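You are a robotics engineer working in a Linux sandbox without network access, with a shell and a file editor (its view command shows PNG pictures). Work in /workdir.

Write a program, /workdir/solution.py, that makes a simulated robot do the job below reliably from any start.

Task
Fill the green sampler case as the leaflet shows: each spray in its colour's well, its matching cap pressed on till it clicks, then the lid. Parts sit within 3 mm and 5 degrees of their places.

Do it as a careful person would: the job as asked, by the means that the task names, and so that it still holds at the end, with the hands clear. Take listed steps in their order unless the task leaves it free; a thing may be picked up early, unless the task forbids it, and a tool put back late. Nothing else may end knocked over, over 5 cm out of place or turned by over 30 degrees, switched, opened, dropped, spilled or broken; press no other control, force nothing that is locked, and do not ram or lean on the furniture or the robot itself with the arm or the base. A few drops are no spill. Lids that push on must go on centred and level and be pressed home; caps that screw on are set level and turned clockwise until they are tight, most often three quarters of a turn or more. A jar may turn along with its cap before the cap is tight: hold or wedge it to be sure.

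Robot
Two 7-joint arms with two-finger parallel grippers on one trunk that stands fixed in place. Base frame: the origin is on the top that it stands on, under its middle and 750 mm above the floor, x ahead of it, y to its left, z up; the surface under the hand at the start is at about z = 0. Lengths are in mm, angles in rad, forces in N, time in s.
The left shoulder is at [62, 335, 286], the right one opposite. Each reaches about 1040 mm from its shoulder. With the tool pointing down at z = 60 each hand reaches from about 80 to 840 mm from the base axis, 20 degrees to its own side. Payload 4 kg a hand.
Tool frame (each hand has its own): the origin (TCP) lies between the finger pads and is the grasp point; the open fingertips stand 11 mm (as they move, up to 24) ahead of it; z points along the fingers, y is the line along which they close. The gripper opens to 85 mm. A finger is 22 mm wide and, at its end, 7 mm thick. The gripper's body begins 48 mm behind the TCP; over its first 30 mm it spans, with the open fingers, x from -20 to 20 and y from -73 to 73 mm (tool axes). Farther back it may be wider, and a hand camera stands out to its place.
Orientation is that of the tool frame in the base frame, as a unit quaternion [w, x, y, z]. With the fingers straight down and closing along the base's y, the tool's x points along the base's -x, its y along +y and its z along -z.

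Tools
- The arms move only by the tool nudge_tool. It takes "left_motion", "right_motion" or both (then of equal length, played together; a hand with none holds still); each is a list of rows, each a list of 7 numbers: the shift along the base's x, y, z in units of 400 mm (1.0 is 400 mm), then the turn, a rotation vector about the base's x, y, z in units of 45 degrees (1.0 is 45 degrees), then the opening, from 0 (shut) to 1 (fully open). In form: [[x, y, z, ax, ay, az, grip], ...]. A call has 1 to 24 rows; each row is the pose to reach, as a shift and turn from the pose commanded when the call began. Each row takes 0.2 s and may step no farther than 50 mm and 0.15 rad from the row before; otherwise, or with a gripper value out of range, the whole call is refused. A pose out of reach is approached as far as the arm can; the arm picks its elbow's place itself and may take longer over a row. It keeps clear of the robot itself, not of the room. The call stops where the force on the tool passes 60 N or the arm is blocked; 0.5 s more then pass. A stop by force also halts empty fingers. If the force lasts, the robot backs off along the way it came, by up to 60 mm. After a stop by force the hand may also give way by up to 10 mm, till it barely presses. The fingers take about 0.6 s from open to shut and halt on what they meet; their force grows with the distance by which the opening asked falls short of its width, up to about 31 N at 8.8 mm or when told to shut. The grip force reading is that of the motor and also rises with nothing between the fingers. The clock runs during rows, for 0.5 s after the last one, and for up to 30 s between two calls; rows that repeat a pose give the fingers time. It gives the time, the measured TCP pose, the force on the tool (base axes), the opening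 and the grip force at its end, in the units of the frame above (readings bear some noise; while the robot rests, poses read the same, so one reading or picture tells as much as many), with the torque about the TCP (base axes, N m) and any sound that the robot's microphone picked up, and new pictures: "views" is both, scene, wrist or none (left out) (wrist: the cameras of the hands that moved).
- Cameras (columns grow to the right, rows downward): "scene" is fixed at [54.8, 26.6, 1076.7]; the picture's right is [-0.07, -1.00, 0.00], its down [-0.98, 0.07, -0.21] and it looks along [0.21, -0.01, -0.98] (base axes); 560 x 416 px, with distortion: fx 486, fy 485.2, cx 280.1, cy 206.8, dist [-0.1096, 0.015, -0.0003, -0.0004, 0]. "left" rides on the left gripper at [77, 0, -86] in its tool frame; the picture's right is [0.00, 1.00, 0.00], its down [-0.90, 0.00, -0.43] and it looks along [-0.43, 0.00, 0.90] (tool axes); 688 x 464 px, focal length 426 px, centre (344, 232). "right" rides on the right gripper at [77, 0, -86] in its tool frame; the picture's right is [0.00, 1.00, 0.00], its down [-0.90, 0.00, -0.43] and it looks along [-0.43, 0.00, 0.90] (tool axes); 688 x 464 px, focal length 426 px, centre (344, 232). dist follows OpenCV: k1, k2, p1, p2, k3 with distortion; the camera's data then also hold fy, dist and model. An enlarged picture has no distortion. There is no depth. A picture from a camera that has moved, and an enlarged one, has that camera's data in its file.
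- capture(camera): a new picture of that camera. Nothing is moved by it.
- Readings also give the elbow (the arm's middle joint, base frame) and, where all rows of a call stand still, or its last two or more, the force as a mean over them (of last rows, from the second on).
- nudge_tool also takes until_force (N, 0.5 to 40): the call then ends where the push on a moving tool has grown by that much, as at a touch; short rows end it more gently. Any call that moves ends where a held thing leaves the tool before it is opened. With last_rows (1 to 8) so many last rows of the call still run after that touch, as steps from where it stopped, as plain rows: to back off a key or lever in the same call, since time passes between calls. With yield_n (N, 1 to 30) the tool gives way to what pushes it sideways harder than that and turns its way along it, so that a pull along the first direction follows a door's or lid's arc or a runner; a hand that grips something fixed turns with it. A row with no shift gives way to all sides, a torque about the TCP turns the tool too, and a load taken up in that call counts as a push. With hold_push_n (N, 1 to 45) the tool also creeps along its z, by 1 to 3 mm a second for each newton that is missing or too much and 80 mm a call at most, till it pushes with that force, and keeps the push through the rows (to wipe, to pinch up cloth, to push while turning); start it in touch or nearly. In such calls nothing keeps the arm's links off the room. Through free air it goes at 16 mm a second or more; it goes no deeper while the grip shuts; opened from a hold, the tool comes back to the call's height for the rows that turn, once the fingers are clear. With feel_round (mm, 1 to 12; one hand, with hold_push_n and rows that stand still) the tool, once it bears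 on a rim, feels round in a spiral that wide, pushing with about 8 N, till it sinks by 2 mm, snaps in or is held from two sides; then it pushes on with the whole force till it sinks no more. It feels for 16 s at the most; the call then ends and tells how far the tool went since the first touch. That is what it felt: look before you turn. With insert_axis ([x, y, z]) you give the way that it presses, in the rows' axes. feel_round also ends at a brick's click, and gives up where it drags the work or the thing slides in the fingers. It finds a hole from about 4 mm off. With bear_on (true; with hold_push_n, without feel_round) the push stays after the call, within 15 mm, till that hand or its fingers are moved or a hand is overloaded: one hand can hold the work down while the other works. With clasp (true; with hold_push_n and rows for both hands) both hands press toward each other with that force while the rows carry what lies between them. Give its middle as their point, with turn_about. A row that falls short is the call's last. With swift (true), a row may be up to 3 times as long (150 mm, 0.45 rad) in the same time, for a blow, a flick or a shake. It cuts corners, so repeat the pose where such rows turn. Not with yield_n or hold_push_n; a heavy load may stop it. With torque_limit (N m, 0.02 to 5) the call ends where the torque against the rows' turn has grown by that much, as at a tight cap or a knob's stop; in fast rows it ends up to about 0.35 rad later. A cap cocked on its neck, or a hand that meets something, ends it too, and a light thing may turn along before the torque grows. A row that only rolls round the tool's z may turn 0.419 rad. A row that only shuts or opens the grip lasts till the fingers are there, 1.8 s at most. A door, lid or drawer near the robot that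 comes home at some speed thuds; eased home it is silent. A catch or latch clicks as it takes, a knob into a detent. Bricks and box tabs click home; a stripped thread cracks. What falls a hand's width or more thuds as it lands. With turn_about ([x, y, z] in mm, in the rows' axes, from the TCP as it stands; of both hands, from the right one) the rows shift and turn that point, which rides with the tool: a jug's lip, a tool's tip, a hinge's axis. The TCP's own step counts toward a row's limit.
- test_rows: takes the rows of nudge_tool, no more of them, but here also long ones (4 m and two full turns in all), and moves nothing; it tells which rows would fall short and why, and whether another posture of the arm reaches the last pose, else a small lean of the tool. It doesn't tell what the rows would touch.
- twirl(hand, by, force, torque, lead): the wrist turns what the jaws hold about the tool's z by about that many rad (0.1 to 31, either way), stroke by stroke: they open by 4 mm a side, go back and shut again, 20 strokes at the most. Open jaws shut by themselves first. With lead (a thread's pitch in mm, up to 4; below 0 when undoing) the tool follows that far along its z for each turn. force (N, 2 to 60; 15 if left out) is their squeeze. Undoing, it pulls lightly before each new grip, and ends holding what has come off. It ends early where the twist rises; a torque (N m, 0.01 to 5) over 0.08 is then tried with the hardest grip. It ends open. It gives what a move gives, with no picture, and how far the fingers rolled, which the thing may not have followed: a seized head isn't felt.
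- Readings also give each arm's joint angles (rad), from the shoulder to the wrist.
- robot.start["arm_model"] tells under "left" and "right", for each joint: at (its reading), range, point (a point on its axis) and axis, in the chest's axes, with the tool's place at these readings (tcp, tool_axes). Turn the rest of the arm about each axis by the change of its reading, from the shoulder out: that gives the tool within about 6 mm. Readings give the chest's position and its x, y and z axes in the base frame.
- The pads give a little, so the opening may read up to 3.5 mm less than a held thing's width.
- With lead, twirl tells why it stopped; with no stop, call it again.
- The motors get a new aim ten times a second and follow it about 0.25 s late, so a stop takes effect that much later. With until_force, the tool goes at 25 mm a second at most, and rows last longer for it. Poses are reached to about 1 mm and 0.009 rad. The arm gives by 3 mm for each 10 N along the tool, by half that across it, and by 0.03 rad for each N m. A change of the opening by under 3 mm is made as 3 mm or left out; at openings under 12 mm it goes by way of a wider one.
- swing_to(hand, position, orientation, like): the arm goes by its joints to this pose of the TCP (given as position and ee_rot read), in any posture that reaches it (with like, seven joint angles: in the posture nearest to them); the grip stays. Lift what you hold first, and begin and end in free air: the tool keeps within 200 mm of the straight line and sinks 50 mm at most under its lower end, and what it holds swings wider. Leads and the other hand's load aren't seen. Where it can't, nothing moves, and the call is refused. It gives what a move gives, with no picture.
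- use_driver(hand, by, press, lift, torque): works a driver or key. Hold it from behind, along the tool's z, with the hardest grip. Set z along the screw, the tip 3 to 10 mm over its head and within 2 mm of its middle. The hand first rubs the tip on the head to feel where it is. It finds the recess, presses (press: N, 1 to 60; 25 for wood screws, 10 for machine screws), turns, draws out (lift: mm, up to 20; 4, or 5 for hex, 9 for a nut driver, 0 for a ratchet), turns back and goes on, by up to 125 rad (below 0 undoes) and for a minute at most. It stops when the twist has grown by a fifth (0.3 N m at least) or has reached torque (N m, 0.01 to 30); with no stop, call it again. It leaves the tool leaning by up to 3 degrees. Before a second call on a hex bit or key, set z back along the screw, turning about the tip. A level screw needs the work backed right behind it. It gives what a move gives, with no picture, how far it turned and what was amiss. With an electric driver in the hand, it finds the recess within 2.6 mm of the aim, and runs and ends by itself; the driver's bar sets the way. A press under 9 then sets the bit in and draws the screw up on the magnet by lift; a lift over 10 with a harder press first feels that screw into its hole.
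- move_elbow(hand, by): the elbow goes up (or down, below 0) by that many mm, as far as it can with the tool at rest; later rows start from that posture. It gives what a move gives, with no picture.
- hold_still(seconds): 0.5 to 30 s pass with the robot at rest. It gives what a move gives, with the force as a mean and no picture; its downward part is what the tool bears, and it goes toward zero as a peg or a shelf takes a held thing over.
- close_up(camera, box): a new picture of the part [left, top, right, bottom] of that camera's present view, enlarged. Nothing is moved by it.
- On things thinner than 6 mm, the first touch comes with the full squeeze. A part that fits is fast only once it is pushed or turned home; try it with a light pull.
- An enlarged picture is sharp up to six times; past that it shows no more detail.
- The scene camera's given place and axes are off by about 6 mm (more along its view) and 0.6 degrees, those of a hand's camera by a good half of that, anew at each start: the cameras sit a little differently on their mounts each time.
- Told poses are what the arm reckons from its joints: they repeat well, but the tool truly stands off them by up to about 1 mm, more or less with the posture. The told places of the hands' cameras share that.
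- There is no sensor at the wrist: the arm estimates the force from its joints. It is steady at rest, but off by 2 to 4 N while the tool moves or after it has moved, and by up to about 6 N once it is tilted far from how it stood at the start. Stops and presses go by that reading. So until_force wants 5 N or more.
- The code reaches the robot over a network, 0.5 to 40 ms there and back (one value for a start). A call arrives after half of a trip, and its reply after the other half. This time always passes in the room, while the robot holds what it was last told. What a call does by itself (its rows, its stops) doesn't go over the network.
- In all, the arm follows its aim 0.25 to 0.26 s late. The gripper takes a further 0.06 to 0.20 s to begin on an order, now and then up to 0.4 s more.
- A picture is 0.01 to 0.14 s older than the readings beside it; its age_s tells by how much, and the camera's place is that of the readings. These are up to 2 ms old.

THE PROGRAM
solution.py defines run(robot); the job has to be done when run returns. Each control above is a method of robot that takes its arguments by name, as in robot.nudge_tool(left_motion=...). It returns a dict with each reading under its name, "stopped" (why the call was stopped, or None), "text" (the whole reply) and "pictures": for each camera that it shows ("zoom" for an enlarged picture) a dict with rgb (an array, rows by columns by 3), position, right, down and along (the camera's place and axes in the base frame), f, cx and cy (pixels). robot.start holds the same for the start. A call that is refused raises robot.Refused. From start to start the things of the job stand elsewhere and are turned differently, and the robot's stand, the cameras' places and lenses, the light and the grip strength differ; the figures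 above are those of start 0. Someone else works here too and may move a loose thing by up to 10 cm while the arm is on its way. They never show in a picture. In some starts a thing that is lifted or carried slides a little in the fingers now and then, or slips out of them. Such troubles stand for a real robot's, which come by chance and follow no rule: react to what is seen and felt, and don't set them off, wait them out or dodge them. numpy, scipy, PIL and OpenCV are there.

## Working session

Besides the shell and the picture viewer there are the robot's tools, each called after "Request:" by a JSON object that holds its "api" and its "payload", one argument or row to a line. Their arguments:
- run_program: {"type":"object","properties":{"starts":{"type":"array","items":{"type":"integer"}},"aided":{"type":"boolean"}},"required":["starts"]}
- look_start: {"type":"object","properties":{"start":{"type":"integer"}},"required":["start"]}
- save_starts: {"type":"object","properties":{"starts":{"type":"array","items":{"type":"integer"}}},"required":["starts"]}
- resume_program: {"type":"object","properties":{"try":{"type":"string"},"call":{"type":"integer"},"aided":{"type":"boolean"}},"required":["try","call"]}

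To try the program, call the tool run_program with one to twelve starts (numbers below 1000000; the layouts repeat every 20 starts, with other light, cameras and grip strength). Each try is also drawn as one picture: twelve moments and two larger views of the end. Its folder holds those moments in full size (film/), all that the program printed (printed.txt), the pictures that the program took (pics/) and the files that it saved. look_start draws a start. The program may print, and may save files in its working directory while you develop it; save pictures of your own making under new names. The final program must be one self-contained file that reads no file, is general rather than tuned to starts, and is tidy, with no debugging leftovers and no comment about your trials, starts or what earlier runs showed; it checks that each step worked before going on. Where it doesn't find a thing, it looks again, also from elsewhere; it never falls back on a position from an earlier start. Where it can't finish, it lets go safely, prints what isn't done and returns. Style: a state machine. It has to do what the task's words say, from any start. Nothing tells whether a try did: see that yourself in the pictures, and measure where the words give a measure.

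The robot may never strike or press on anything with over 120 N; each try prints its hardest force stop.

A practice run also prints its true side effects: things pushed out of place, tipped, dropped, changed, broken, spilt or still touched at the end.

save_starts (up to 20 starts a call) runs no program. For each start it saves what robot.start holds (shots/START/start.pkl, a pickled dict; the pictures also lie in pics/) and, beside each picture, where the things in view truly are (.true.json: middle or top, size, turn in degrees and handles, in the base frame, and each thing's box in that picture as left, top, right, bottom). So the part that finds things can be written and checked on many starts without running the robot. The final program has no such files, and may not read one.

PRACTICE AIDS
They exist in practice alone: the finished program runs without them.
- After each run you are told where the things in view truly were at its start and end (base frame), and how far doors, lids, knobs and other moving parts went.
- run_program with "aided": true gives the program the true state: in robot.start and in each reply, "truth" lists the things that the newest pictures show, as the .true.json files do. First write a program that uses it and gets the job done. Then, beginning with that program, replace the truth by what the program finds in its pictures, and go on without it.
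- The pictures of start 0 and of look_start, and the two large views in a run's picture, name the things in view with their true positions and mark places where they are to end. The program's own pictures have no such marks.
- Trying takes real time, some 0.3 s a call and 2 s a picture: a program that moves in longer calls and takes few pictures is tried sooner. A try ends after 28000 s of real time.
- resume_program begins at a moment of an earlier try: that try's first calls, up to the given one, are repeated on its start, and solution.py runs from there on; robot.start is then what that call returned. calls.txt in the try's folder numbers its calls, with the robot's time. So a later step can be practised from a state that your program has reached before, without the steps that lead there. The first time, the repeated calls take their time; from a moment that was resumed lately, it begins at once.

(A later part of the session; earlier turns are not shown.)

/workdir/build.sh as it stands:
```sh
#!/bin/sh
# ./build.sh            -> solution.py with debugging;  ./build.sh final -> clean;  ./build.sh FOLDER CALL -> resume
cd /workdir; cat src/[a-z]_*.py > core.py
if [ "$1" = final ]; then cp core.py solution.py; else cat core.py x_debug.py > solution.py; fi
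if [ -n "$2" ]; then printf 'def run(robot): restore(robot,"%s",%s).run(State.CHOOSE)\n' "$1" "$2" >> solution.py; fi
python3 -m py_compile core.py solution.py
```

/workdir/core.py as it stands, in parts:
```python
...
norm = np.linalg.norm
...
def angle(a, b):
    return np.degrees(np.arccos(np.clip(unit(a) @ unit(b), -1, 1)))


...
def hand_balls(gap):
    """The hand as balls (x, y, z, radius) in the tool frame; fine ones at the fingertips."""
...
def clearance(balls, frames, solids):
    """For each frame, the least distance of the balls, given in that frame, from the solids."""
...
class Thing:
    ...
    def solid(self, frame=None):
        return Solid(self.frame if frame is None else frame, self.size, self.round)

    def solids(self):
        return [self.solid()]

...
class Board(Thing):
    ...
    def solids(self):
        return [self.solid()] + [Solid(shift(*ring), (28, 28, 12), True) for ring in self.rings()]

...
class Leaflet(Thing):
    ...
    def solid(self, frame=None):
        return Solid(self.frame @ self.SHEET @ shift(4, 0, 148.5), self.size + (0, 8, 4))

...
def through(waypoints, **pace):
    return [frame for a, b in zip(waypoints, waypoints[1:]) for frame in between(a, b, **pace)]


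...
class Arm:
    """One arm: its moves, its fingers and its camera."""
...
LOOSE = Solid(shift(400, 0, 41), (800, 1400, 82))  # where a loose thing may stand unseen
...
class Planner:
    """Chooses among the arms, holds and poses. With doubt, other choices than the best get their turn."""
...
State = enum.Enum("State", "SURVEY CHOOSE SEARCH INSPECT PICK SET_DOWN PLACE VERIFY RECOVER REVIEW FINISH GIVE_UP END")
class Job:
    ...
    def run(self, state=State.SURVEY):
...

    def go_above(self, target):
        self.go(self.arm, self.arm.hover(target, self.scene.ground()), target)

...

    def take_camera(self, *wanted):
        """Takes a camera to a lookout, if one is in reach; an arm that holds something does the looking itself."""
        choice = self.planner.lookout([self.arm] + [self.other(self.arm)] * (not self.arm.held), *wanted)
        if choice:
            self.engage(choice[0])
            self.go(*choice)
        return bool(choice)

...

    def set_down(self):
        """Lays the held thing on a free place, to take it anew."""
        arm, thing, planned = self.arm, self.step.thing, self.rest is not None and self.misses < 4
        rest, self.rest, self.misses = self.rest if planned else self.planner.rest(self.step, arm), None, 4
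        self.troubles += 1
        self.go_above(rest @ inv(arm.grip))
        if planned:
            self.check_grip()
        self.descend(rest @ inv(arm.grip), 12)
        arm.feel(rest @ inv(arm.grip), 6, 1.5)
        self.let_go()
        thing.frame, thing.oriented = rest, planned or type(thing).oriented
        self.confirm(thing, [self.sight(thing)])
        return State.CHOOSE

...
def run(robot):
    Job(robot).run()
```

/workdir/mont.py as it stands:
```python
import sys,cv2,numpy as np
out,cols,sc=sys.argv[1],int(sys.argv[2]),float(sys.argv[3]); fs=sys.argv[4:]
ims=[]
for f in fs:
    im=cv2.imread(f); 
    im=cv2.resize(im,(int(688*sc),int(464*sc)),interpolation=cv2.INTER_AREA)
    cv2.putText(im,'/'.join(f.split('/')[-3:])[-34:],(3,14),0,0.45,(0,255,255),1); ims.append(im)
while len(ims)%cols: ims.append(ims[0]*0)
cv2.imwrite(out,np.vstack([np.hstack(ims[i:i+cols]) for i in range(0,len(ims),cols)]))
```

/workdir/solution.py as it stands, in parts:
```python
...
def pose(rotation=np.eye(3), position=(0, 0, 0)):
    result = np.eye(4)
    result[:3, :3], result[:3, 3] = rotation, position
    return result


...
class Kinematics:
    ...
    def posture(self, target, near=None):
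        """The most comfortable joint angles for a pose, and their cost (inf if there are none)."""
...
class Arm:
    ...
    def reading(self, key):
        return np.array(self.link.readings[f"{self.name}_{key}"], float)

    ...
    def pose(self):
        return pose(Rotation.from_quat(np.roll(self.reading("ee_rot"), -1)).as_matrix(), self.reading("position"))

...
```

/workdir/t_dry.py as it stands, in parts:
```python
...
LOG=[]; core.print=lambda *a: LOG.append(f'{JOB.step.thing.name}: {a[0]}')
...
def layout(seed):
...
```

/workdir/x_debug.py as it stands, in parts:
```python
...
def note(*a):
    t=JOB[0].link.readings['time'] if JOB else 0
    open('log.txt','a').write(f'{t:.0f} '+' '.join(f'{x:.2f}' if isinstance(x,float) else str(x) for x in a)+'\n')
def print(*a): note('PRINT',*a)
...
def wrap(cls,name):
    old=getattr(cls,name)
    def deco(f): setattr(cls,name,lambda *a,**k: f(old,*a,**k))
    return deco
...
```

```bash
cd /workdir && cat src/a_base.py src/b_parts.py; cat t_dry.py
```

```text
"""Fills the sampler case: insert, five sprays, five caps, lid.

Lengths are in mm. A pose is a 4 x 4 matrix. The hand cameras are calibrated on
their own fingers; every part is measured by fitting its edges to the pictures.
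"""
import collections
import contextlib
import copy
import enum
import functools
import itertools

import cv2
import numpy as np
from scipy.spatial.transform import Rotation

# --------------------------------------------------------------------------- geometry

X, Y, Z = np.eye(3)
inv = np.linalg.inv
norm = np.linalg.norm


def unit(v):
    return v / np.maximum(norm(v, axis=-1, keepdims=True), 1e-9)


def pose(rotation=np.eye(3), position=(0, 0, 0)):
    result = np.eye(4)
    result[:3, :3], result[:3, 3] = rotation, position
    return result


def shift(x=0.0, y=0.0, z=0.0):
    return pose(position=(x, y, z))


def turn(axis, degrees):
    return pose(cv2.Rodrigues(np.radians(degrees) * np.asarray(axis, float))[0])


def twist(six):
    return pose(Rotation.from_rotvec(six[3:]).as_matrix(), six[:3])


def apply(frame, points):
    return np.asarray(points, float) @ frame[:3, :3].T + frame[:3, 3]


def rotvec(rotation):
    return Rotation.from_matrix(rotation).as_rotvec()


def untwist(frame):
    return np.r_[frame[:3, 3], rotvec(frame[:3, :3])]


def nudged(frame, six):
    """A frame shifted along and turned about its parent's axes, the turn being about its own origin."""
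    return pose(Rotation.from_rotvec(six[3:]).as_matrix() @ frame[:3, :3], frame[:3, 3] + six[:3])


def difference(start, end):
    """The nudge that leads from one frame to another."""
    return np.r_[end[:3, 3] - start[:3, 3], rotvec(end[:3, :3] @ start[:3, :3].T)]


def adjoint(frame):
    """Turns a twist given in a frame into the same twist in its parent."""
    rotation = frame[:3, :3]
    return np.block([[rotation, np.cross(frame[:3, 3], rotation.T).T], [np.zeros((3, 3)), rotation]])


def moved(frame, by):
    return shift(*by) @ frame


def heading(frame):
    """The direction of a frame's x axis about the vertical, in degrees."""
    return np.degrees(np.arctan2(frame[1, 0], frame[0, 0]))


def level(position, yaw):
    return shift(*position) @ turn(Z, yaw)


def along(position, axis, hint=Z):
    """A frame with its z along the axis and its x as near to the hint as can be."""
    z = unit(np.asarray(axis, float))
    if abs(z @ hint) > 0.99:
        hint = X if abs(z[0]) < 0.7 else Y
    y = unit(np.cross(z, hint))
    return pose(np.c_[np.cross(y, z), y, z], position)


def angle(a, b):
    return np.degrees(np.arccos(np.clip(unit(a) @ unit(b), -1, 1)))


def spins(step=15):
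    return [turn(Z, yaw) for yaw in range(0, 360, step)]


def grid(*ranges):
    return np.array(list(itertools.product(*ranges)), float)


# --------------------------------------------------------------------------- the hand and solids

NOMINAL_MOUNT = shift(77.0, 0.0, -85.6) @ turn(Y, -25.48) @ turn(Z, 90)
DOWN = turn(Y, 180)
OPEN = 85.0

COLOURS = ("yellow", "pink", "purple", "blue", "orange")


def fingertip(gap):
    """How far the fingertips stand ahead of the TCP."""
    return 11.4 + 54.0 * (np.sqrt(1 - ((gap / 2 - 5.1) / 57.15) ** 2) - 0.755)


def hand_hulls(gap):
    """Corner points of the convex pieces of both fingers, in the tool frame."""
    tip, y = fingertip(gap), gap / 2
    pad = [(s * x, y + t, tip - z) for t in (0, 7) for s in (1, -1) for x, z in ((11, 38), (11, 3), (10, 1), (8, 0))]
    back = [(x, y + t, tip + z) for x in (-7.5, 7.5) for t, z in ((7, -5), (11, -5), (14, -12), (15, -42), (0, -42))]
    links = [(x, b, c) for x in (-16, 16) for b, c in
             ((y + 1, tip - 42), (y + 27, tip - 42), (66 + gap / 11, -70), (66 + gap / 11, -92), (6, -92))]
    return [np.array(piece, float) * (1, s, 1) for piece in (pad, back, links) for s in (1, -1)]


def hand_balls(gap):
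    """The hand as balls (x, y, z, radius) in the tool frame; fine ones at the fingertips."""
    tip, y = fingertip(gap), gap / 2
    border = [(x, tip - 1) for x in (-7, -3.5, 0, 3.5, 7)]
    border += [(x, tip - z) for x in (-10, 10) for z in (1, 4, 7, 11, 15, 20, 25, 31, 37)]
    balls = [(x, y + t, z, 1.0) for x, z in border for t in (1, 3.5, 6)]
    balls += [(x, y + 4, tip - z, 4.0) for x in (-4, 4) for z in (6, 14, 22, 30)]
    balls += [(x, y + 10, tip - z, 4.0) for x in (-4, 4) for z in (10, 16, 22, 28, 34)]
    for s in np.linspace(0, 1, 5):
        balls += [(x, (y + 18) * (1 - s) + (57 + gap / 11) * s, (tip - 49) * (1 - s) - 78 * s, 9.0) for x in (-7, 7)]
        balls += [(x, (y + 8) * (1 - s) + 14 * s, (tip - 46) * (1 - s) - 78 * s, 8.0) for x in (-12, 12)]
    balls += [(0, 14, -68, 20), (0, 28, -90, 22), (-42, 8, -101, 16), (-42, 8, -116, 16), (86, 6, -104, 19),
              (55, 0, -120, 10), (66, 28, -158, 21), (66, 0, -158, 21)]
    balls = np.array(balls, float)
    wrist = [(0, 0, -z, 41) for z in (122, 150, 180, 210, 240)] + [(0, 0, -z, 52) for z in (275, 310)]
    return np.vstack([balls, balls * (1, -1, 1, 1), wrist])


class Solid:
    """A box or a cylinder about the middle of a frame, for keeping clear of."""

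    def __init__(self, frame, size, round_=False):
        self.frame, self.half, self.round = frame, np.asarray(size, float) / 2, round_

    def distance(self, points):
        x, y, z = (np.abs(points @ axis - self.frame[:3, 3] @ axis) for axis in self.frame[:3, :3].T)
        over = [np.sqrt(x * x + y * y) - self.half[0]] if self.round else [x - self.half[0], y - self.half[1]]
        over.append(z - self.half[2])
        return np.sqrt(sum(np.maximum(a, 0) ** 2 for a in over)) + np.minimum(functools.reduce(np.maximum, over), 0)

    def blocks(self, points, eye):
        """Which of the points it hides from the eye."""
        start, end = apply(inv(self.frame), points), apply(inv(self.frame), eye)
        crossings = np.array([(s * self.half - start) / (end - start + 1e-9) for s in (-1, 1)])
        enters, leaves = crossings.min(0).max(-1), crossings.max(0).min(-1)
        return (enters < leaves) & (leaves > 0) & (enters < 1)

    def corners(self):
        if self.round:
            ring = np.linspace(0, 2 * np.pi, 24, endpoint=False)
            local = np.array([(np.cos(a), np.sin(a), z) for a in ring for z in (-1, 1)])
        else:
            local = grid((-1, 1), (-1, 1), (-1, 1))
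        return apply(self.frame, local * self.half)

    def balls(self):
        radius = min(self.half.min(), 8.0)
        spans = [np.linspace(radius - h, h - radius, 1 + int(np.ceil(2 * (h - radius) / 12))) for h in self.half]
        points = apply(self.frame, grid(*spans))
        return np.c_[points, np.full(len(points), radius)]


def clearance(balls, frames, solids):
    """For each frame, the least distance of the balls, given in that frame, from the solids."""
    frames = np.reshape(frames, (-1, 4, 4))
    least = np.full(len(frames), 60.0)
    for group in filter(len, (balls[balls[:, 3] <= 5], balls[balls[:, 3] > 5])):
        points = group[:, :3] @ frames[:, :3, :3].transpose(0, 2, 1) + frames[:, None, :3, 3]
        centres, spread = points.mean(1), (norm(group[:, :3] - group[:, :3].mean(0), axis=1) + group[:, 3]).max()
        for solid in solids:
            near = solid.distance(centres) - spread < least
            if near.any():
                least[near] = np.minimum(least[near], (solid.distance(points[near]) - group[:, 3]).min(1))
    return least


TABLE = Solid(shift(0, 0, -100), (4000, 4000, 200))
FIXTURES = [Solid(shift(0, 0, 550), (70, 70, 1100), True),      # the trunk, its foot and its plate
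            Solid(shift(0, 0, 45), (104, 104, 90), True),
            Solid(shift(0, 0, 94), (140, 62, 24)),
            Solid(shift(60, 330, 170), (98, 98, 340), True),    # the bases of the arms
            Solid(shift(60, -330, 170), (98, 98, 340), True)]
from fake import *
import sys,time,traceback,builtins
np.set_printoptions(precision=0,suppress=True,linewidth=170)
def put(arm,j,f):
    r=arm.link.readings; r[arm.name+'_joint angles']=list(j); r[arm.name+'_position']=f[:3,3].tolist(); r[arm.name+'_ee_rot']=np.roll(Rotation.from_matrix(f[:3,:3]).as_quat(),1).tolist(); arm.aim=f
def follow(self,frames,settle=0,free=True,**k):
    frames=list(frames); m=copy.copy(self.model); m.spare=lambda j: np.minimum(j-m.limits[:,0],m.limits[:,1]-j)-0.08
    js=m.trace(self.joints,through([self.aim]+frames,stride=20,degrees=4))
    if js is None:
        st=[f.name for f in traceback.extract_stack()[2:-1]]
        j,c=self.model.posture(frames[-1],self.joints); js=[j]
        if not np.isfinite(c): raise Trouble('reach '+'>'.join(st))
        if 'travel' not in st: LOG.append('~'+st[1])
    put(self,js[-1],frames[-1]); self.link.readings[self.name+'_finger_gap']=max(self.opening,self.width if self.held else 0); return dict(stopped=None)
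def swing(self,joints,h=2): put(self,joints,self.model.forward(joints)[2]); return True
Arm.follow=follow; Arm.swing=swing; Arm.steer=lambda s,t,point=None: s.line(t)
class V:
    def __init__(s,arm): s.eye=(arm.pose@arm.mount)[:3,3]
    def among(s,x): return s
    without=among
    def reaches(s,p): return np.ones(1,bool)
Arm.look=lambda s,*a: V(s)
def see(s,t,v,g=None,slack=None): t.seen=True; return True
Scene.see=see; Scene.seek=see; Thing.find=lambda s,v,b:(s.frame,1)
def orient(s,v,m=0): s.oriented=min(angle(s.frame[:3,2],s.place-v.eye),angle(-s.frame[:3,2],s.place-v.eye))<75
Cap.orient=orient; Job.measure_grip=lambda s:True; Step.is_held=lambda s,a:True
def seat(s,arm,goal): arm.line(goal@inv(arm.grip)); s.clicked=True; return True
for c in (InsertStep,SprayStep,CapStep,LidStep): c.seat=seat
LOG=[]; core.print=lambda *a: LOG.append(f'{JOB.step.thing.name}: {a[0]}')
def gap(a,b): return min(clearance(a.solid(np.eye(4)).balls(),a.frame,b.solids())[0],60)
def layout(seed):
    r=np.random.default_rng(seed); n=int(r.choice([s for s in range(20) if s!=10])); job=job_for(n); sc=job.scene
    placed=[sc.leaflet]+sc.sprays
    def drop(t,xs,ys,yaw,att,room,onboard=False):
        for _ in range(3000):
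            f=level((r.uniform(*xs),r.uniform(*ys),0),yaw())@att
            fl=sc.board.floor(Solid(f,t.size,t.round).corners()); mid=sc.board.floor(f[:3,3])
            if onboard and fl.mean()<7: continue
            if mid==0 and fl.max()>0 and t.round: continue
            t.frame=moved(f,(fl.max() if not t.round else mid)*Z)
            if all(gap(t,o)>room for o in placed) and clearance(t.solid(np.eye(4)).balls(),t.frame,FIXTURES+sc.board.solids()[1:])[0]>min(room,20): placed.append(t); return
        raise RuntimeError
    bx,by=sc.board.place[:2]; U=lambda: r.uniform(-180,180)
    drop(sc.case,(bx-80,bx+60),(by-50,by+60),U,shift(z=16),25,True)
    drop(sc.insert,(bx+30,bx+160),(190,370),U,shift(z=23),20)
    drop(sc.lid,(bx+40,bx+140),(-275,-125),lambda: U() if r.random()<.4 else 90+r.normal(0,4),shift(z=35),20)
    for c in sc.caps:
        left=r.random()<.15
        drop(c,(bx-170,bx+160),(60,330) if left else (-385,-50),U,shift(z=8.5)@turn(Y,90) if r.random()<.9 else shift(z=11)@turn(X,180*r.integers(2)),ROOM); c.oriented=False
    for a in job.arms:
        f=station(a,330,210,310,55,-8); put(a,a.model.posture(f)[0],f)
    return n,job
ROOM=8
if __name__=='__main__':
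  for seed in range(int(sys.argv[1]),int(sys.argv[2]),int(sys.argv[3])):
    try: n,JOB=layout(seed)
    except RuntimeError: continue
    LOG.clear(); t0=time.time(); JOB.PATIENCE=6
    try: JOB.run(State.CHOOSE)
    except Exception: traceback.print_exc()
    ok=all(s.done for s in JOB.steps)
    print(seed,n,'ok' if ok else 'FAIL',f'{time.time()-t0:.0f}s',[l.replace('Trouble: ','') for l in LOG if 'filled' not in l][:4], '' if ok else (JOB.step.thing.place,JOB.step.thing.frame[:3,2]*10),flush=True)
```

```bash
cd /workdir && P=runs/061_start166/pics; python3 mont.py my/m166.png 4 0.45 $P/385_zoom.png $P/387_zoom.png $P/390_zoom.png $P/396_zoom.png $P/400_zoom.png $P/404_zoom.png $P/407_zoom.png $P/411_zoom.png $P/414_zoom.png $P/424_zoom.png $P/429_zoom.png $P/438_zoom.png $P/452_zoom.png $P/462_zoom.png $P/471_right.png $P/474_zoom.png; cat $P/424_zoom.json; cat $P/429_zoom.json | tr -d '\n ' ; cat src/b_parts.py | head -100; cat fake.py
```

```text
{"position": [369.2, 219.2, 154.4], "right": [0.9981, 0.062, 0.0038], "down": [0.0203, -0.3831, 0.9235], "along": [0.0586, -0.9217, -0.3836], "f": 1427.9, "cx": 340.1, "cy": 324.0, "age_s": 0.1}{"position":[423.0,-291.8,204.3],"right":[0.8691,-0.4946,0.0012],"down":[-0.473,-0.8302,0.2953],"along":[-0.1451,-0.2571,-0.9554],"f":2072.3,"cx":343.8,"cy":235.4,"age_s":0.107}

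# --------------------------------------------------------------------------- the hand and solids

NOMINAL_MOUNT = shift(77.0, 0.0, -85.6) @ turn(Y, -25.48) @ turn(Z, 90)
DOWN = turn(Y, 180)
OPEN = 85.0

COLOURS = ("yellow", "pink", "purple", "blue", "orange")


def fingertip(gap):
    """How far the fingertips stand ahead of the TCP."""
    return 11.4 + 54.0 * (np.sqrt(1 - ((gap / 2 - 5.1) / 57.15) ** 2) - 0.755)


def hand_hulls(gap):
    """Corner points of the convex pieces of both fingers, in the tool frame."""
    tip, y = fingertip(gap), gap / 2
    pad = [(s * x, y + t, tip - z) for t in (0, 7) for s in (1, -1) for x, z in ((11, 38), (11, 3), (10, 1), (8, 0))]
    back = [(x, y + t, tip + z) for x in (-7.5, 7.5) for t, z in ((7, -5), (11, -5), (14, -12), (15, -42), (0, -42))]
    links = [(x, b, c) for x in (-16, 16) for b, c in
             ((y + 1, tip - 42), (y + 27, tip - 42), (66 + gap / 11, -70), (66 + gap / 11, -92), (6, -92))]
    return [np.array(piece, float) * (1, s, 1) for piece in (pad, back, links) for s in (1, -1)]


def hand_balls(gap):
    """The hand as balls (x, y, z, radius) in the tool frame; fine ones at the fingertips."""
    tip, y = fingertip(gap), gap / 2
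    border = [(x, tip - 1) for x in (-7, -3.5, 0, 3.5, 7)]
    border += [(x, tip - z) for x in (-10, 10) for z in (1, 4, 7, 11, 15, 20, 25, 31, 37)]
    balls = [(x, y + t, z, 1.0) for x, z in border for t in (1, 3.5, 6)]
    balls += [(x, y + 4, tip - z, 4.0) for x in (-4, 4) for z in (6, 14, 22, 30)]
    balls += [(x, y + 10, tip - z, 4.0) for x in (-4, 4) for z in (10, 16, 22, 28, 34)]
    for s in np.linspace(0, 1, 5):
        balls += [(x, (y + 18) * (1 - s) + (57 + gap / 11) * s, (tip - 49) * (1 - s) - 78 * s, 9.0) for x in (-7, 7)]
        balls += [(x, (y + 8) * (1 - s) + 14 * s, (tip - 46) * (1 - s) - 78 * s, 8.0) for x in (-12, 12)]
    balls += [(0, 14, -68, 20), (0, 28, -90, 22), (-42, 8, -101, 16), (-42, 8, -116, 16), (86, 6, -104, 19),
              (55, 0, -120, 10), (66, 28, -158, 21), (66, 0, -158, 21)]
    balls = np.array(balls, float)
    wrist = [(0, 0, -z, 41) for z in (122, 150, 180, 210, 240)] + [(0, 0, -z, 52) for z in (275, 310)]
    return np.vstack([balls, balls * (1, -1, 1, 1), wrist])


class Solid:
    """A box or a cylinder about the middle of a frame, for keeping clear of."""

    def __init__(self, frame, size, round_=False):
        self.frame, self.half, self.round = frame, np.asarray(size, float) / 2, round_

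    def distance(self, points):
        x, y, z = (np.abs(points @ axis - self.frame[:3, 3] @ axis) for axis in self.frame[:3, :3].T)
        over = [np.sqrt(x * x + y * y) - self.half[0]] if self.round else [x - self.half[0], y - self.half[1]]
        over.append(z - self.half[2])
        return np.sqrt(sum(np.maximum(a, 0) ** 2 for a in over)) + np.minimum(functools.reduce(np.maximum, over), 0)

    def blocks(self, points, eye):
        """Which of the points it hides from the eye."""
        start, end = apply(inv(self.frame), points), apply(inv(self.frame), eye)
        crossings = np.array([(s * self.half - start) / (end - start + 1e-9) for s in (-1, 1)])
        enters, leaves = crossings.min(0).max(-1), crossings.max(0).min(-1)
        return (enters < leaves) & (leaves > 0) & (enters < 1)

    def corners(self):
        if self.round:
            ring = np.linspace(0, 2 * np.pi, 24, endpoint=False)
            local = np.array([(np.cos(a), np.sin(a), z) for a in ring for z in (-1, 1)])
        else:
            local = grid((-1, 1), (-1, 1), (-1, 1))
        return apply(self.frame, local * self.half)

    def balls(self):
        radius = min(self.half.min(), 8.0)
        spans = [np.linspace(radius - h, h - radius, 1 + int(np.ceil(2 * (h - radius) / 12))) for h in self.half]
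        points = apply(self.frame, grid(*spans))
        return np.c_[points, np.full(len(points), radius)]


def clearance(balls, frames, solids):
    """For each frame, the least distance of the balls, given in that frame, from the solids."""
    frames = np.reshape(frames, (-1, 4, 4))
    least = np.full(len(frames), 60.0)
    for group in filter(len, (balls[balls[:, 3] <= 5], balls[balls[:, 3] > 5])):
        points = group[:, :3] @ frames[:, :3, :3].transpose(0, 2, 1) + frames[:, None, :3, 3]
        centres, spread = points.mean(1), (norm(group[:, :3] - group[:, :3].mean(0), axis=1) + group[:, 3]).max()
        for solid in solids:
            near = solid.distance(centres) - spread < least
            if near.any():
                least[near] = np.minimum(least[near], (solid.distance(points[near]) - group[:, 3]).min(1))
    return least


TABLE = Solid(shift(0, 0, -100), (4000, 4000, 200))
FIXTURES = [Solid(shift(0, 0, 550), (70, 70, 1100), True),      # the trunk, its foot and its plate
            Solid(shift(0, 0, 45), (104, 104, 90), True),
            Solid(shift(0, 0, 94), (140, 62, 24)),
            Solid(shift(60, 330, 170), (98, 98, 340), True),    # the bases of the arms
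            Solid(shift(60, -330, 170), (98, 98, 340), True)]
from data import *
import core,pickle
class Fake:
    class Refused(Exception): pass
    def __init__(s,n): s.start=pickle.load(open(f'shots/{n}/start.pkl','rb'))
def job_for(n):
    job=Job(Fake(n)); f=pickle.load(open(f'my/found{n}.pkl','rb'))
    for t in [job.scene.board,job.scene.leaflet]+job.scene.parts: t.frame=f[t.name]; t.seen=True
    return job
def job_at(folder,call=None):
    S=pickle.load(open(f'runs/{folder}/snaps.pkl','rb')); d=S[call or list(S)[-1]]
    r=Fake(0); r.start={**pickle.load(open(f'runs/{folder}/start.pkl','rb')),**d['readings']}
    job=Job(r); T={t.name:t for t in [job.scene.board,job.scene.leaflet]+job.scene.parts}
    for n,f in d['things'].items(): T[n].frame,T[n].seen,T[n].oriented=f
    job.scene.packed=[T[n] for n in d['packed']]
    for s,x in zip(job.steps,d['done']): s.done,s.clicked=x
    for a,x in zip(job.arms,d['arms']): vars(a).update(x); a.held=T.get(x['held'])
    job.arm=job.arms[d['arm']]; job.step=job.steps[d['step']]; job.rest=d['rest']; job.misses=d['misses']
    return job
```

View /workdir/my/m166.png

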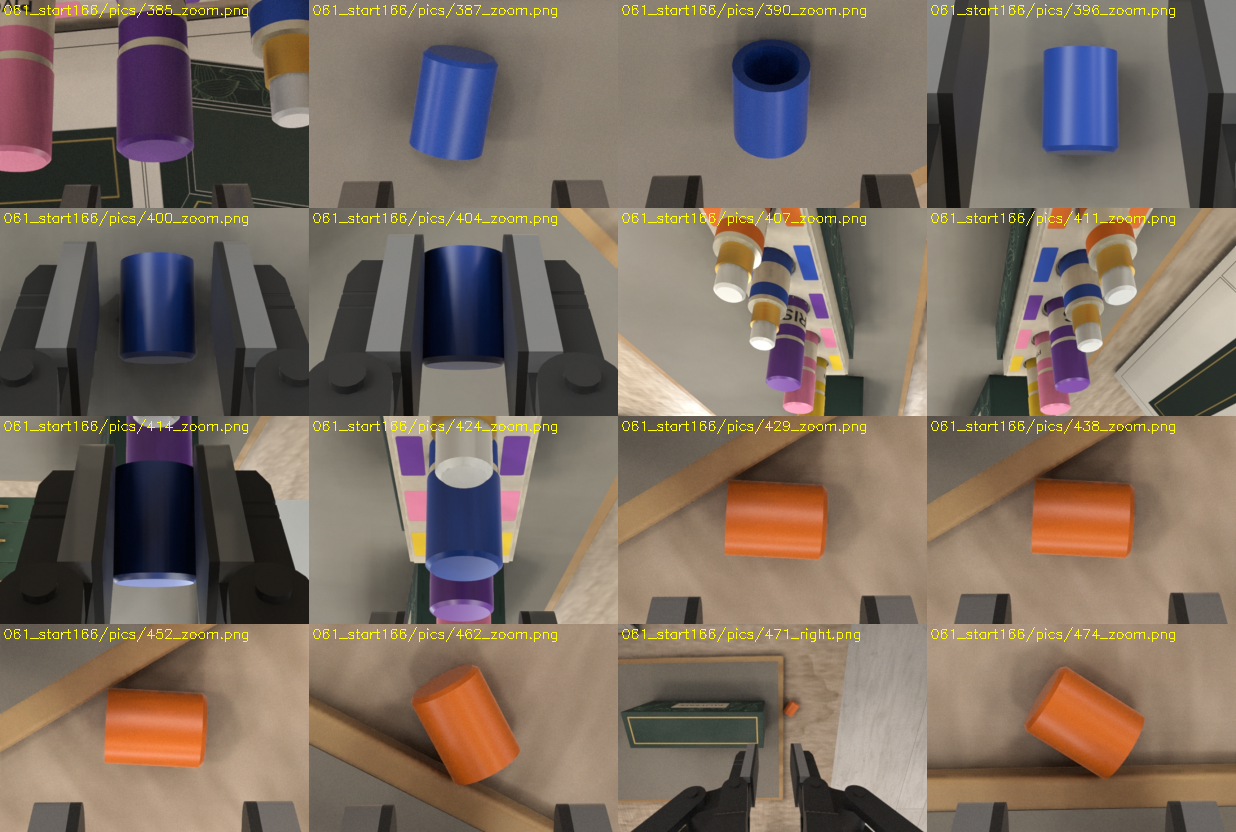

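```bash
cd /workdir && cat > x_more.py <<'EOF'

@wrap(Arm,'follow')
def _(old,self,frames,*a,**k):
    frames=list(frames)
    try: return old(self,frames,*a,**k)
    except Trouble as e:
        note('FOLLOW',e,'want',frames[-1][:3,3],frames[-1][:3,2]*10,'got',self.pose[:3,3],self.pose[:3,2]*10,np.round(self.joints,2).tolist(),self.reading('force'))
        note('TEXT',str(self.link.readings.get('text'))[:700].replace('\n',' | '))
        raise
@wrap(Planner,'lookout')
def _(old,self,arms,point,offsets):
    r=old(self,arms,point,offsets)
    if r: note('  lookout',r[0].name,len(offsets),r[1][:3,3],r[1][:3,2]*10,np.round(r[0].model.posture(r[1])[0],2).tolist())
    return r
EOF
./build.sh && cat x_more.py >> solution.py && python3 -m py_compile solution.py && echo ok
```

```text
ok
```

Request:
{"api": "run_program", "payload": {
  "starts": [166]
}}

```text
start 166: the program ran to its end; ended at 998 s after 490 calls; force stops 0; side effects: none; picture: runs/062_start166/film.png
truly, at the start (base frame, mm): sampler case middle [378.0, 52.0, 25.0], turned 93.0 degrees; foam insert middle [406.0, 319.0, 32.0], turned 99.0 degrees; sampler lid middle [384.0, -212.0, 44.0], turned -94.0 degrees; yellow sample spray middle [271.0, 160.0, 44.0], turned -89.0 degrees; pink sample spray middle [269.0, 304.0, 44.0], turned -89.0 degrees; purple sample spray middle [272.0, 112.0, 44.0], turned -89.0 degrees; blue sample spray middle [270.0, 256.0, 44.0], turned -89.0 degrees; orange sample spray middle [270.0, 208.0, 44.0], turned -89.0 degrees; yellow spray cap middle [182.0, -126.0, 8.0], turned -163.0 degrees; pink spray cap middle [326.0, -379.0, 8.0], turned -13.0 degrees; purple spray cap middle [452.0, -319.0, 18.0], turned 90.0 degrees; blue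 spray cap middle [264.0, -263.0, 18.0], turned -40.0 degrees; orange spray cap middle [391.0, -347.0, 8.0], turned -123.0 degrees; sampler leaflet middle [593.0, 89.0, 133.0], turned -88.0 degrees; sampler kit board middle [332.0, 5.0, 11.0], turned -89.0 degrees
truly, at the end (base frame, mm): sampler case middle [375.0, 59.0, 25.0], turned 93.0 degrees; foam insert middle [375.0, 59.0, 35.0], turned 93.0 degrees; sampler lid middle [374.0, 60.0, 76.0], turned 93.0 degrees; yellow sample spray middle [379.0, -5.0, 67.0], turned 114.0 degrees; pink sample spray middle [377.0, 28.0, 67.0], turned -46.0 degrees; purple sample spray middle [374.0, 59.0, 67.0], turned -163.0 degrees; blue sample spray middle [372.0, 91.0, 67.0], turned -27.0 degrees; orange sample spray middle [371.0, 124.0, 67.0], turned 22.0 degrees; yellow spray cap middle [379.0, -5.0, 95.0], turned 157.0 degrees; pink spray cap middle [377.0, 28.0, 95.0], turned -101.0 degrees; purple spray cap middle [374.0, 59.0, 95.0], turned -172.0 degrees; blue spray cap middle [372.0, 91.0, 95.0], turned 78.0 degrees; orange spray cap middle [371.0, 124.0, 95.0], turned 148.0 degrees
```

```bash
cd /workdir && cp my/solution_060.py solution.py; grep -n "PRINT\|FOLLOW\|TEXT\|STOP" runs/062_start166/log.txt | cut -c1-900; awk '/INSPECT orange cap/{f=1} f' runs/062_start166/log.txt | cut -c1-200 | head -60
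```

```text
89:327 PRINT Trouble: the yellow cap is not where it was.
182:702 FOLLOW the left arm stopped short (out of reach) want [ 354.1 -314.4   99. ] [ 2.5 -2.1 -9.5] got [ 353.6 -315.9  103.5] [ 2.5 -2.1 -9.4] [-1.78, -0.96, -2.71, 1.1, -0.28, 0.83, 2.84] [-1.5  0.2  8. ]
183:702 TEXT time: 702.0 | left_position: [353.6, -315.9, 103.5] | left_ee_rot: [0.156, 0.34, 0.926, -0.058] | left_force: [-1.5, 0.2, 8.0] | left_mean force: [-1.67, -0.13, 8.05] | left_ft_torque: [0.35, 0.11, 0.02] | left_finger_gap: 22.9 | left_finger_force: 0.2 | left_joint angles: [-1.775, -0.962, -2.709, 1.096, -0.279, 0.834, 2.84] | left_elbow: [112.9, -13.0, 523.9] | right_position: [329.2, -469.9, 329.8] | right_ee_rot: [-0.002, 1.0, -0.002, 0.0] | right_force: [-1.5, 0.5, 0.4] | right_mean force: [-1.27, 0.39, 0.21] | right_ft_torque: [-0.08, -0.12, -0.01] | right_finger_gap: 22.5 | right_finger_force: 0.0 | right_joint angles: [-0.241, -0.014, 0.243, 1.799, 0.0, 1.358, 0.48] | right_elbow: [55.0, -334.0, 707.0] | left joints allow
184:702 PRINT Trouble: the left arm stopped short (out of reach).
190:730 FOLLOW the left arm stopped short (out of reach) want [ 353.9 -314.8   99. ] [ 2.5 -2.1 -9.5] got [ 354.  -316.4  103.6] [ 2.5 -2.1 -9.5] [-1.78, -0.97, -2.7, 1.08, -0.28, 0.85, 2.84] [ 0.  -0.3  7.3]
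191:730 TEXT time: 729.5 | left_position: [354.0, -316.4, 103.6] | left_ee_rot: [0.155, 0.34, 0.926, -0.057] | left_force: [0.0, -0.3, 7.3] | left_mean force: [-0.65, -0.31, 7.67] | left_ft_torque: [0.13, 0.33, 0.0] | left_finger_gap: 22.9 | left_finger_force: 0.3 | left_joint angles: [-1.777, -0.967, -2.705, 1.084, -0.283, 0.846, 2.843] | left_elbow: [114.0, -14.0, 522.2] | right_position: [330.3, -470.0, 330.3] | right_ee_rot: [0.002, 1.0, 0.001, 0.0] | right_force: [0.6, 0.9, 1.0] | right_mean force: [0.55, 0.66, 0.92] | right_ft_torque: [-0.15, 0.11, 0.08] | right_finger_gap: 22.9 | right_finger_force: 0.0 | right_joint angles: [-0.229, -0.016, 0.248, 1.799, 0.007, 1.356, 0.476] | right_elbow: [53.9, -334.0, 707.0] | left joints allow a 
192:730 PRINT Trouble: the left arm stopped short (out of reach).
198:761 FOLLOW the left arm stopped short (out of reach) want [ 353.7 -315.8   99.5] [ 2.5 -2.1 -9.5] got [ 352.9 -318.1  104. ] [ 2.5 -2.1 -9.4] [1.03, 0.98, -0.43, 1.08, 0.67, 0.92, 2.25] [-0.2  1.7  5.3]
199:761 TEXT time: 761.0 | left_position: [352.9, -318.1, 104.0] | left_ee_rot: [0.157, 0.339, 0.926, -0.058] | left_force: [-0.2, 1.7, 5.3] | left_mean force: [-0.13, 1.38, 5.42] | left_ft_torque: [-0.18, 0.17, -0.13] | left_finger_gap: 22.9 | left_finger_force: 0.4 | left_joint angles: [1.03, 0.981, -0.426, 1.084, 0.668, 0.916, 2.253] | left_elbow: [244.0, 34.9, 522.0] | right_position: [329.6, -469.9, 330.1] | right_ee_rot: [0.001, 1.0, -0.001, -0.001] | right_force: [0.0, 0.4, 0.6] | right_mean force: [-0.09, 0.49, 0.52] | right_ft_torque: [-0.07, 0.12, -0.05] | right_finger_gap: 22.9 | right_finger_force: 0.0 | right_joint angles: [-0.25, -0.014, 0.229, 1.799, 0.005, 1.358, 0.475] | right_elbow: [54.0, -334.1, 707.0] | left joints allow
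200:761 PRINT Trouble: the left arm stopped short (out of reach).
206:791 FOLLOW the left arm stopped short (out of reach) want [ 349.2 -322.3   99.3] [ 2.8 -1.7 -9.5] got [ 348.2 -323.8  104. ] [ 2.8 -1.7 -9.4] [0.91, 1.15, -0.95, 1.0, 1.19, 1.22, 1.89] [-2.1  1.3  6.6]
207:791 TEXT time: 790.6 | left_position: [348.2, -323.8, 104.0] | left_ee_rot: [0.162, 0.259, 0.951, -0.045] | left_force: [-2.1, 1.3, 6.6] | left_mean force: [-2.01, 1.02, 6.76] | left_ft_torque: [0.08, 0.12, -0.24] | left_finger_gap: 22.9 | left_finger_force: 0.0 | left_joint angles: [0.911, 1.15, -0.948, 0.997, 1.19, 1.22, 1.892] | left_elbow: [299.9, 33.1, 463.0] | right_position: [329.9, -469.8, 330.0] | right_ee_rot: [-0.001, 1.0, 0.0, 0.0] | right_force: [-0.6, 1.2, 0.0] | right_mean force: [-0.64, 1.18, -0.07] | right_ft_torque: [-0.14, 0.0, 0.12] | right_finger_gap: 22.9 | right_finger_force: 0.0 | right_joint angles: [-0.284, -0.012, 0.195, 1.798, 0.002, 1.356, 0.48] | right_elbow: [55.1, -334.1, 707.0] | left joints allow a turn 
208:791 PRINT Trouble: the left arm stopped short (out of reach).
218:824 FOLLOW the left arm stopped short (out of reach) want [ 353.6 -315.7   99.6] [ 2.5 -2.1 -9.5] got [ 352.2 -317.5  104.5] [ 2.5 -2.1 -9.4] [0.82, 1.19, -1.12, 1.07, 1.32, 1.23, 2.02] [-1.2  1.9  8.8]
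219:824 TEXT time: 824.2 | left_position: [352.2, -317.5, 104.5] | left_ee_rot: [0.157, 0.341, 0.925, -0.057] | left_force: [-1.2, 1.9, 8.8] | left_mean force: [-1.28, 1.69, 8.44] | left_ft_torque: [0.05, 0.21, -0.32] | left_finger_gap: 22.9 | left_finger_force: 0.1 | left_joint angles: [0.817, 1.189, -1.115, 1.072, 1.318, 1.232, 2.023] | left_elbow: [332.1, 52.9, 448.1] | right_position: [330.3, -470.5, 330.1] | right_ee_rot: [0.001, 1.0, 0.001, -0.002] | right_force: [-0.9, 0.5, 0.6] | right_mean force: [-0.87, 0.67, 0.62] | right_ft_torque: [-0.09, -0.04, 0.06] | right_finger_gap: 22.9 | right_finger_force: 0.1 | right_joint angles: [-0.072, -0.017, 0.405, 1.801, 0.01, 1.358, 0.476] | right_elbow: [54.9, -335.9, 706.9] | left joints allow
220:824 PRINT Trouble: the left arm stopped short (out of reach).
264:998 PRINT The sampler case is filled and closed.
678 INSPECT orange cap #350
678   lookout right 12 [ 391.8 -347.5  108.6] [ 0.7  1.3 -9.9] [-0.66, 0.42, -0.63, 2.23, 0.22, 0.52, 0.94]
689   see orange cap 0.95 1.40 [-0.  -0.  -0.1 -0.  -0.   0. ]  k093
689   lookout left 4 [ 354.1 -314.4   99. ] [ 2.5 -2.1 -9.5] [1.08, 0.97, -0.32, 1.08, 0.55, 0.89, 2.32]
702 FOLLOW the left arm stopped short (out of reach) want [ 354.1 -314.4   99. ] [ 2.5 -2.1 -9.5] got [ 353.6 -315.9  103.5] [ 2.5 -2.1 -9.4] [-1.78, -0.96, -2.71, 1.1, -0.28, 0.83, 2.84] [-1.5  0.2  
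702 TEXT time: 702.0 | left_position: [353.6, -315.9, 103.5] | left_ee_rot: [0.156, 0.34, 0.926, -0.058] | left_force: [-1.5, 0.2, 8.0] | left_mean force: [-1.67, -0.13, 8.05] | left_ft_torque: [0.35,
702 PRINT Trouble: the left arm stopped short (out of reach).
702 RECOVER orange cap #358
704 INSPECT orange cap #360
704   lookout right 12 [ 392.3 -347.4  108.6] [ 0.7  1.3 -9.9] [-0.66, 0.42, -0.63, 2.22, 0.22, 0.52, 0.94]
716   see orange cap 0.95 1.38 [-0. -0. -0.  0.  0. -0.]  k094
716   lookout left 4 [ 353.9 -314.8   99. ] [ 2.5 -2.1 -9.5] [1.08, 0.97, -0.32, 1.08, 0.55, 0.89, 2.32]
730 FOLLOW the left arm stopped short (out of reach) want [ 353.9 -314.8   99. ] [ 2.5 -2.1 -9.5] got [ 354.  -316.4  103.6] [ 2.5 -2.1 -9.5] [-1.78, -0.97, -2.7, 1.08, -0.28, 0.85, 2.84] [ 0.  -0.3  
730 TEXT time: 729.5 | left_position: [354.0, -316.4, 103.6] | left_ee_rot: [0.155, 0.34, 0.926, -0.057] | left_force: [0.0, -0.3, 7.3] | left_mean force: [-0.65, -0.31, 7.67] | left_ft_torque: [0.13,
730 PRINT Trouble: the left arm stopped short (out of reach).
730 RECOVER orange cap #367
732 INSPECT orange cap #369
732   lookout right 12 [ 390.  -345.9  108.6] [ 0.  -1.5 -9.9] [-0.35, 0.44, -0.6, 2.17, 0.61, 0.73, -2.26]
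744   see orange cap 0.83 1.44 [ 0.  -0.1  0.2 -0.  -0.  -0. ]  k095
744   lookout left 4 [ 353.7 -315.8   99.5] [ 2.5 -2.1 -9.5] [1.08, 0.97, -0.31, 1.08, 0.55, 0.89, 2.32]
761 FOLLOW the left arm stopped short (out of reach) want [ 353.7 -315.8   99.5] [ 2.5 -2.1 -9.5] got [ 352.9 -318.1  104. ] [ 2.5 -2.1 -9.4] [1.03, 0.98, -0.43, 1.08, 0.67, 0.92, 2.25] [-0.2  1.7  5.
761 TEXT time: 761.0 | left_position: [352.9, -318.1, 104.0] | left_ee_rot: [0.157, 0.339, 0.926, -0.058] | left_force: [-0.2, 1.7, 5.3] | left_mean force: [-0.13, 1.38, 5.42] | left_ft_torque: [-0.18
761 PRINT Trouble: the left arm stopped short (out of reach).
761 RECOVER orange cap #378
763 INSPECT orange cap #380
763   lookout right 12 [ 389.8 -348.4  109.1] [ 1.3 -0.7 -9.9] [-0.51, 0.38, -0.69, 2.29, 0.7, 0.53, -1.25]
777   see orange cap 0.88 1.42 [ 0.  -0.   0.1 -0.  -0.1  0. ]  k096
777   lookout left 3 [ 349.2 -322.3   99.3] [ 2.8 -1.7 -9.5] [1.12, 1.0, -0.31, 0.99, 0.58, 0.98, 2.12]
791 FOLLOW the left arm stopped short (out of reach) want [ 349.2 -322.3   99.3] [ 2.8 -1.7 -9.5] got [ 348.2 -323.8  104. ] [ 2.8 -1.7 -9.4] [0.91, 1.15, -0.95, 1.0, 1.19, 1.22, 1.89] [-2.1  1.3  6.6
791 TEXT time: 790.6 | left_position: [348.2, -323.8, 104.0] | left_ee_rot: [0.162, 0.259, 0.951, -0.045] | left_force: [-2.1, 1.3, 6.6] | left_mean force: [-2.01, 1.02, 6.76] | left_ft_torque: [0.08,
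791 PRINT Trouble: the left arm stopped short (out of reach).
791 RECOVER orange cap #389
793 REVIEW orange cap #391
793   lookout right 5 [ 397.8 -308.6  211.7] [ 0.4 -2.2 -9.8] [-0.43, 0.28, -0.88, 2.0, 0.5, 1.07, -1.18]
806   see lid 0.97 1.45 [-7.5 -4.6 -0.7  0.6 -0.3  5.9]  k097
806   see orange cap 0.81 1.43 [-0.   0.4  0.   0.   0.  -0.6]  k098
806 INSPECT orange cap #397
806   lookout right 12 [ 390.2 -346.   108.9] [ 0.  -1.5 -9.9] [-0.35, 0.44, -0.6, 2.17, 0.61, 0.73, -2.26]
810   see orange cap 0.83 1.45 [ 0.  -0.1  0.2 -0.  -0.1  0. ]  k099
810   lookout left 4 [ 353.6 -315.7   99.6] [ 2.5 -2.1 -9.5] [1.08, 0.97, -0.31, 1.08, 0.55, 0.89, 2.32]
824 FOLLOW the left arm stopped short (out of reach) want [ 353.6 -315.7   99.6] [ 2.5 -2.1 -9.5] got [ 352.2 -317.5  104.5] [ 2.5 -2.1 -9.4] [0.82, 1.19, -1.12, 1.07, 1.32, 1.23, 2.02] [-1.2  1.9  8.
824 TEXT time: 824.2 | left_position: [352.2, -317.5, 104.5] | left_ee_rot: [0.157, 0.341, 0.925, -0.057] | left_force: [-1.2, 1.9, 8.8] | left_mean force: [-1.28, 1.69, 8.44] | left_ft_torque: [0.05,
824 PRINT Trouble: the left arm stopped short (out of reach).
824 RECOVER orange cap #402
826 INSPECT orange cap #404
826   lookout right 12 [ 389.7 -348.3  109.2] [ 1.3 -0.7 -9.9] [-0.51, 0.38, -0.69, 2.29, 0.7, 0.53, -1.25]
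839   see orange cap 0.89 1.41 [ 0.  -0.   0.1 -0.  -0.1  0. ]  k100
839   lookout right 12 [ 417.  -363.2  104.3] [-1.4  0.8 -9.9] [-0.48, 0.55, -0.49, 1.95, 0.23, 0.86, -0.65]
843   see orange cap 0.90 1.41 [ 0.  -0.   0.1 -0.  -0.   0. ]  k101 k102
843   bore 0.02516405 [ 0.8 -0.6  0. ]
843 PICK orange cap #410
843   plan right lean 50 2.18 rest [400.  200.   17.5] [-1.  0.  0.] cpu 1
858   see orange cap 0.85 1.58 [-1.   0.1  0.1 -0.  -0.   0.2]  k103
864   see orange cap 0.83 1.48 [-0.1  0.1 -0.2 -0.1 -0.1  0.2]  k104
869   grip 1.00 64 [ 0.4  0.   0.2 -0.   0.7  0.1] 16.40  k105
869 SET_DOWN orange cap #421
876   grip 1.00 64 [-0.4 -0.   0.7  0.  -3.3 -0.1] 16.40  k106
885   see orange cap 1.00 1.80 [-0.7 -0.   0.1 -0.   0.   0.2]  k107
885 PICK orange cap #429
885   plan right lean 35 2.24  cpu 1
```

```bash
cd /workdir && cat > t_sweep.py <<'EOF'
# dry runs that measure, for every travel, the real clearance with the opening that the fingers take on
import t_dry
from t_dry import *
old_follow=Arm.follow
STAT=collections.Counter()
def follow2(self,frames,settle=0,free=True,**k):
    frames=list(frames); st=[f.name for f in traceback.extract_stack()[:-1]]
    if 'travel' in st:
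        gap=max(self.opening,self.width if self.held else 0)
        load=[self.held.solid(self.grip).balls()] if self.held else []
        balls=np.vstack([hand_balls(gap)]+load); fine=through([self.aim]+frames,stride=8,degrees=3)
        job=t_dry.JOB; why=[s for s in st if s in('take_camera','go_above','park','place','pick','inspect','verify','set_down')]
        c=clearance(balls,fine,job.scene.solids()).min(); l=clearance(balls,fine,[LOOSE]).min()
        if c<5: t_dry.LOG.append(f'NEAR {c:.1f} {why}')
        if l<0: STAT['loose '+'>'.join(why)]+=1
    return old_follow(self,frames,settle,free,**k)
Arm.follow=follow2
old_look=Planner.lookout
def lookout(self,arms,point,offsets):
    r=old_look(self,arms,point,offsets)
    if r: STAT[f'{norm(offsets[0]):.0f}/{angle(offsets[0],Z):.0f}']+=1; STAT['other arm']+=r[0] is not arms[0]
    return r
Planner.lookout=lookout
for seed in range(int(sys.argv[1]),int(sys.argv[2]),int(sys.argv[3])):
    try: n,t_dry.JOB=layout(seed)
    except RuntimeError: continue
    J=t_dry.JOB; LOG.clear(); t0=time.time(); J.PATIENCE=6
    try: J.run(State.CHOOSE)
    except Exception: traceback.print_exc()
    ok=all(s.done for s in J.steps); L=[l.replace('Trouble: ','') for l in LOG if 'filled' not in l and l[0]!='~']
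    if L or not ok: print(seed,n,'ok' if ok else 'FAIL',f'{time.time()-t0:.0f}s',L[:4],flush=True)
print(dict(STAT))
EOF
cat src/[a-z]_*.py > core.py; (timeout 550 python3 t_sweep.py 0 24 2 > my/sw0.txt 2>&1 & timeout 550 python3 t_sweep.py 1 24 2 > my/sw1.txt 2>&1; wait); cat my/sw0.txt my/sw1.txt
```

```text
{'210/17': 60, 'other arm': 29, '210/45': 50, 'loose inspect>take_camera': 13, 'loose pick>go_above': 11, '210/35': 3}
13 18 FAIL 17s ['yellow cap: no hand can take the yellow cap.', 'yellow cap: no hand can take the yellow cap.', 'yellow cap: no hand can take the yellow cap.', 'yellow cap: no hand can take the yellow cap.']
17 15 ok 33s ['pink cap: the left arm finds no free way.']
{'210/17': 53, 'other arm': 30, '210/45': 49, 'loose inspect>take_camera': 7, '300/27': 3, '300/40': 1, 'loose pick>park': 1, '330/0': 1, 'loose pick>go_above': 6, '210/35': 1}
```

```bash
cd /workdir && grep -n "def cone" -A8 src/*.py; ls runs/061_start163/pics | grep png | tr '\n' ' ' | sed 's/\.png//g'; echo; grep -n "capture" runs/061_start163/calls.txt | tr '\n' ';'
```

```text
src/d_things.py:16:def cone(distance, slant, count=4):
src/d_things.py-17-    """Offsets of one length all round the vertical, at a slant from it."""
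src/d_things.py-18-    return list(distance * (np.cos(np.radians(slant)) * Z + np.sin(np.radians(slant)) * circle(count)))
src/d_things.py-19-
src/d_things.py-20-
src/d_things.py-21-def box_outline(size, eye):
src/d_things.py-22-    """The edges of a box that stand against the background."""
src/d_things.py-23-    half, edges = size / 2, []
src/d_things.py-24-    for i, j, k in ((0, 1, 2), (1, 2, 0), (2, 0, 1)):
000_left 000_right 000_scene 001_left 002_right 009_left 014_right 016_left 019_right 021_left 024_right 031_zoom 035_left 039_left 042_zoom 044_zoom 048_left 052_left 055_zoom 064_zoom 067_zoom 074_zoom 076_zoom 080_zoom 087_zoom 090_zoom 093_zoom 096_zoom 102_zoom 104_zoom 107_zoom 114_zoom 117_zoom 122_zoom 126_zoom 130_zoom 134_zoom 137_zoom 144_zoom 147_zoom 149_zoom 152_zoom 159_zoom 161_zoom 164_zoom 171_zoom 174_zoom 178_zoom 181_zoom 185_zoom 188_zoom 191_zoom 196_zoom 199_zoom 206_zoom 208_zoom 211_zoom 214_zoom 218_zoom 222_left 224_zoom 228_zoom 233_zoom 236_zoom 242_zoom 245_zoom 247_zoom 251_zoom 260_zoom 262_zoom 265_zoom 267_zoom 270_zoom 275_zoom 278_zoom 283_zoom 285_zoom 288_zoom 293_zoom 296_zoom 298_zoom 301_zoom 310_zoom 314_zoom 317_zoom 324_zoom 327_zoom 333_zoom 336_zoom 338_zoom 341_zoom 350_zoom 352_zoom 354_zoom 364_zoom 367_zoom 372_zoom 377_zoom 382_zoom 389_zoom 392_zoom 396_zoom 399_zoom 401_zoom 404_zoom 412_zoom 414_zoom 417_zoom 420_zoom 423_zoom 430_left 434_right 436_zoom 439_zoom 446_zoom 449_zoom 455_zoom 457_zoom 462_zoom 464_zoom 467_zoom 471_zoom 475_zoom 477_zoom 480_zoom 488_zoom 491_zoom 494_right 498_right 502_zoom 504_zoom 507_right 511_right 514_right 
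1:1 0.1 s capture;2:2 0.1 s capture;8:8 15.7 s capture;12:12 29.8 s capture;14:14 32.8 s capture;16:16 35.8 s capture;18:18 38.9 s capture;20:20 42.1 s capture;28:28 88.6 s capture;32:32 93.1 s capture;39:39 105.9 s capture;42:42 113.8 s capture;194:194 361.4 s capture;388:388 757.5 s capture;392:392 767.2 s capture;450:450 878.1 s capture;454:454 882.9 s capture;462:462 897.4 s capture;466:466 909.5 s capture;469:469 912.0 s capture;
```

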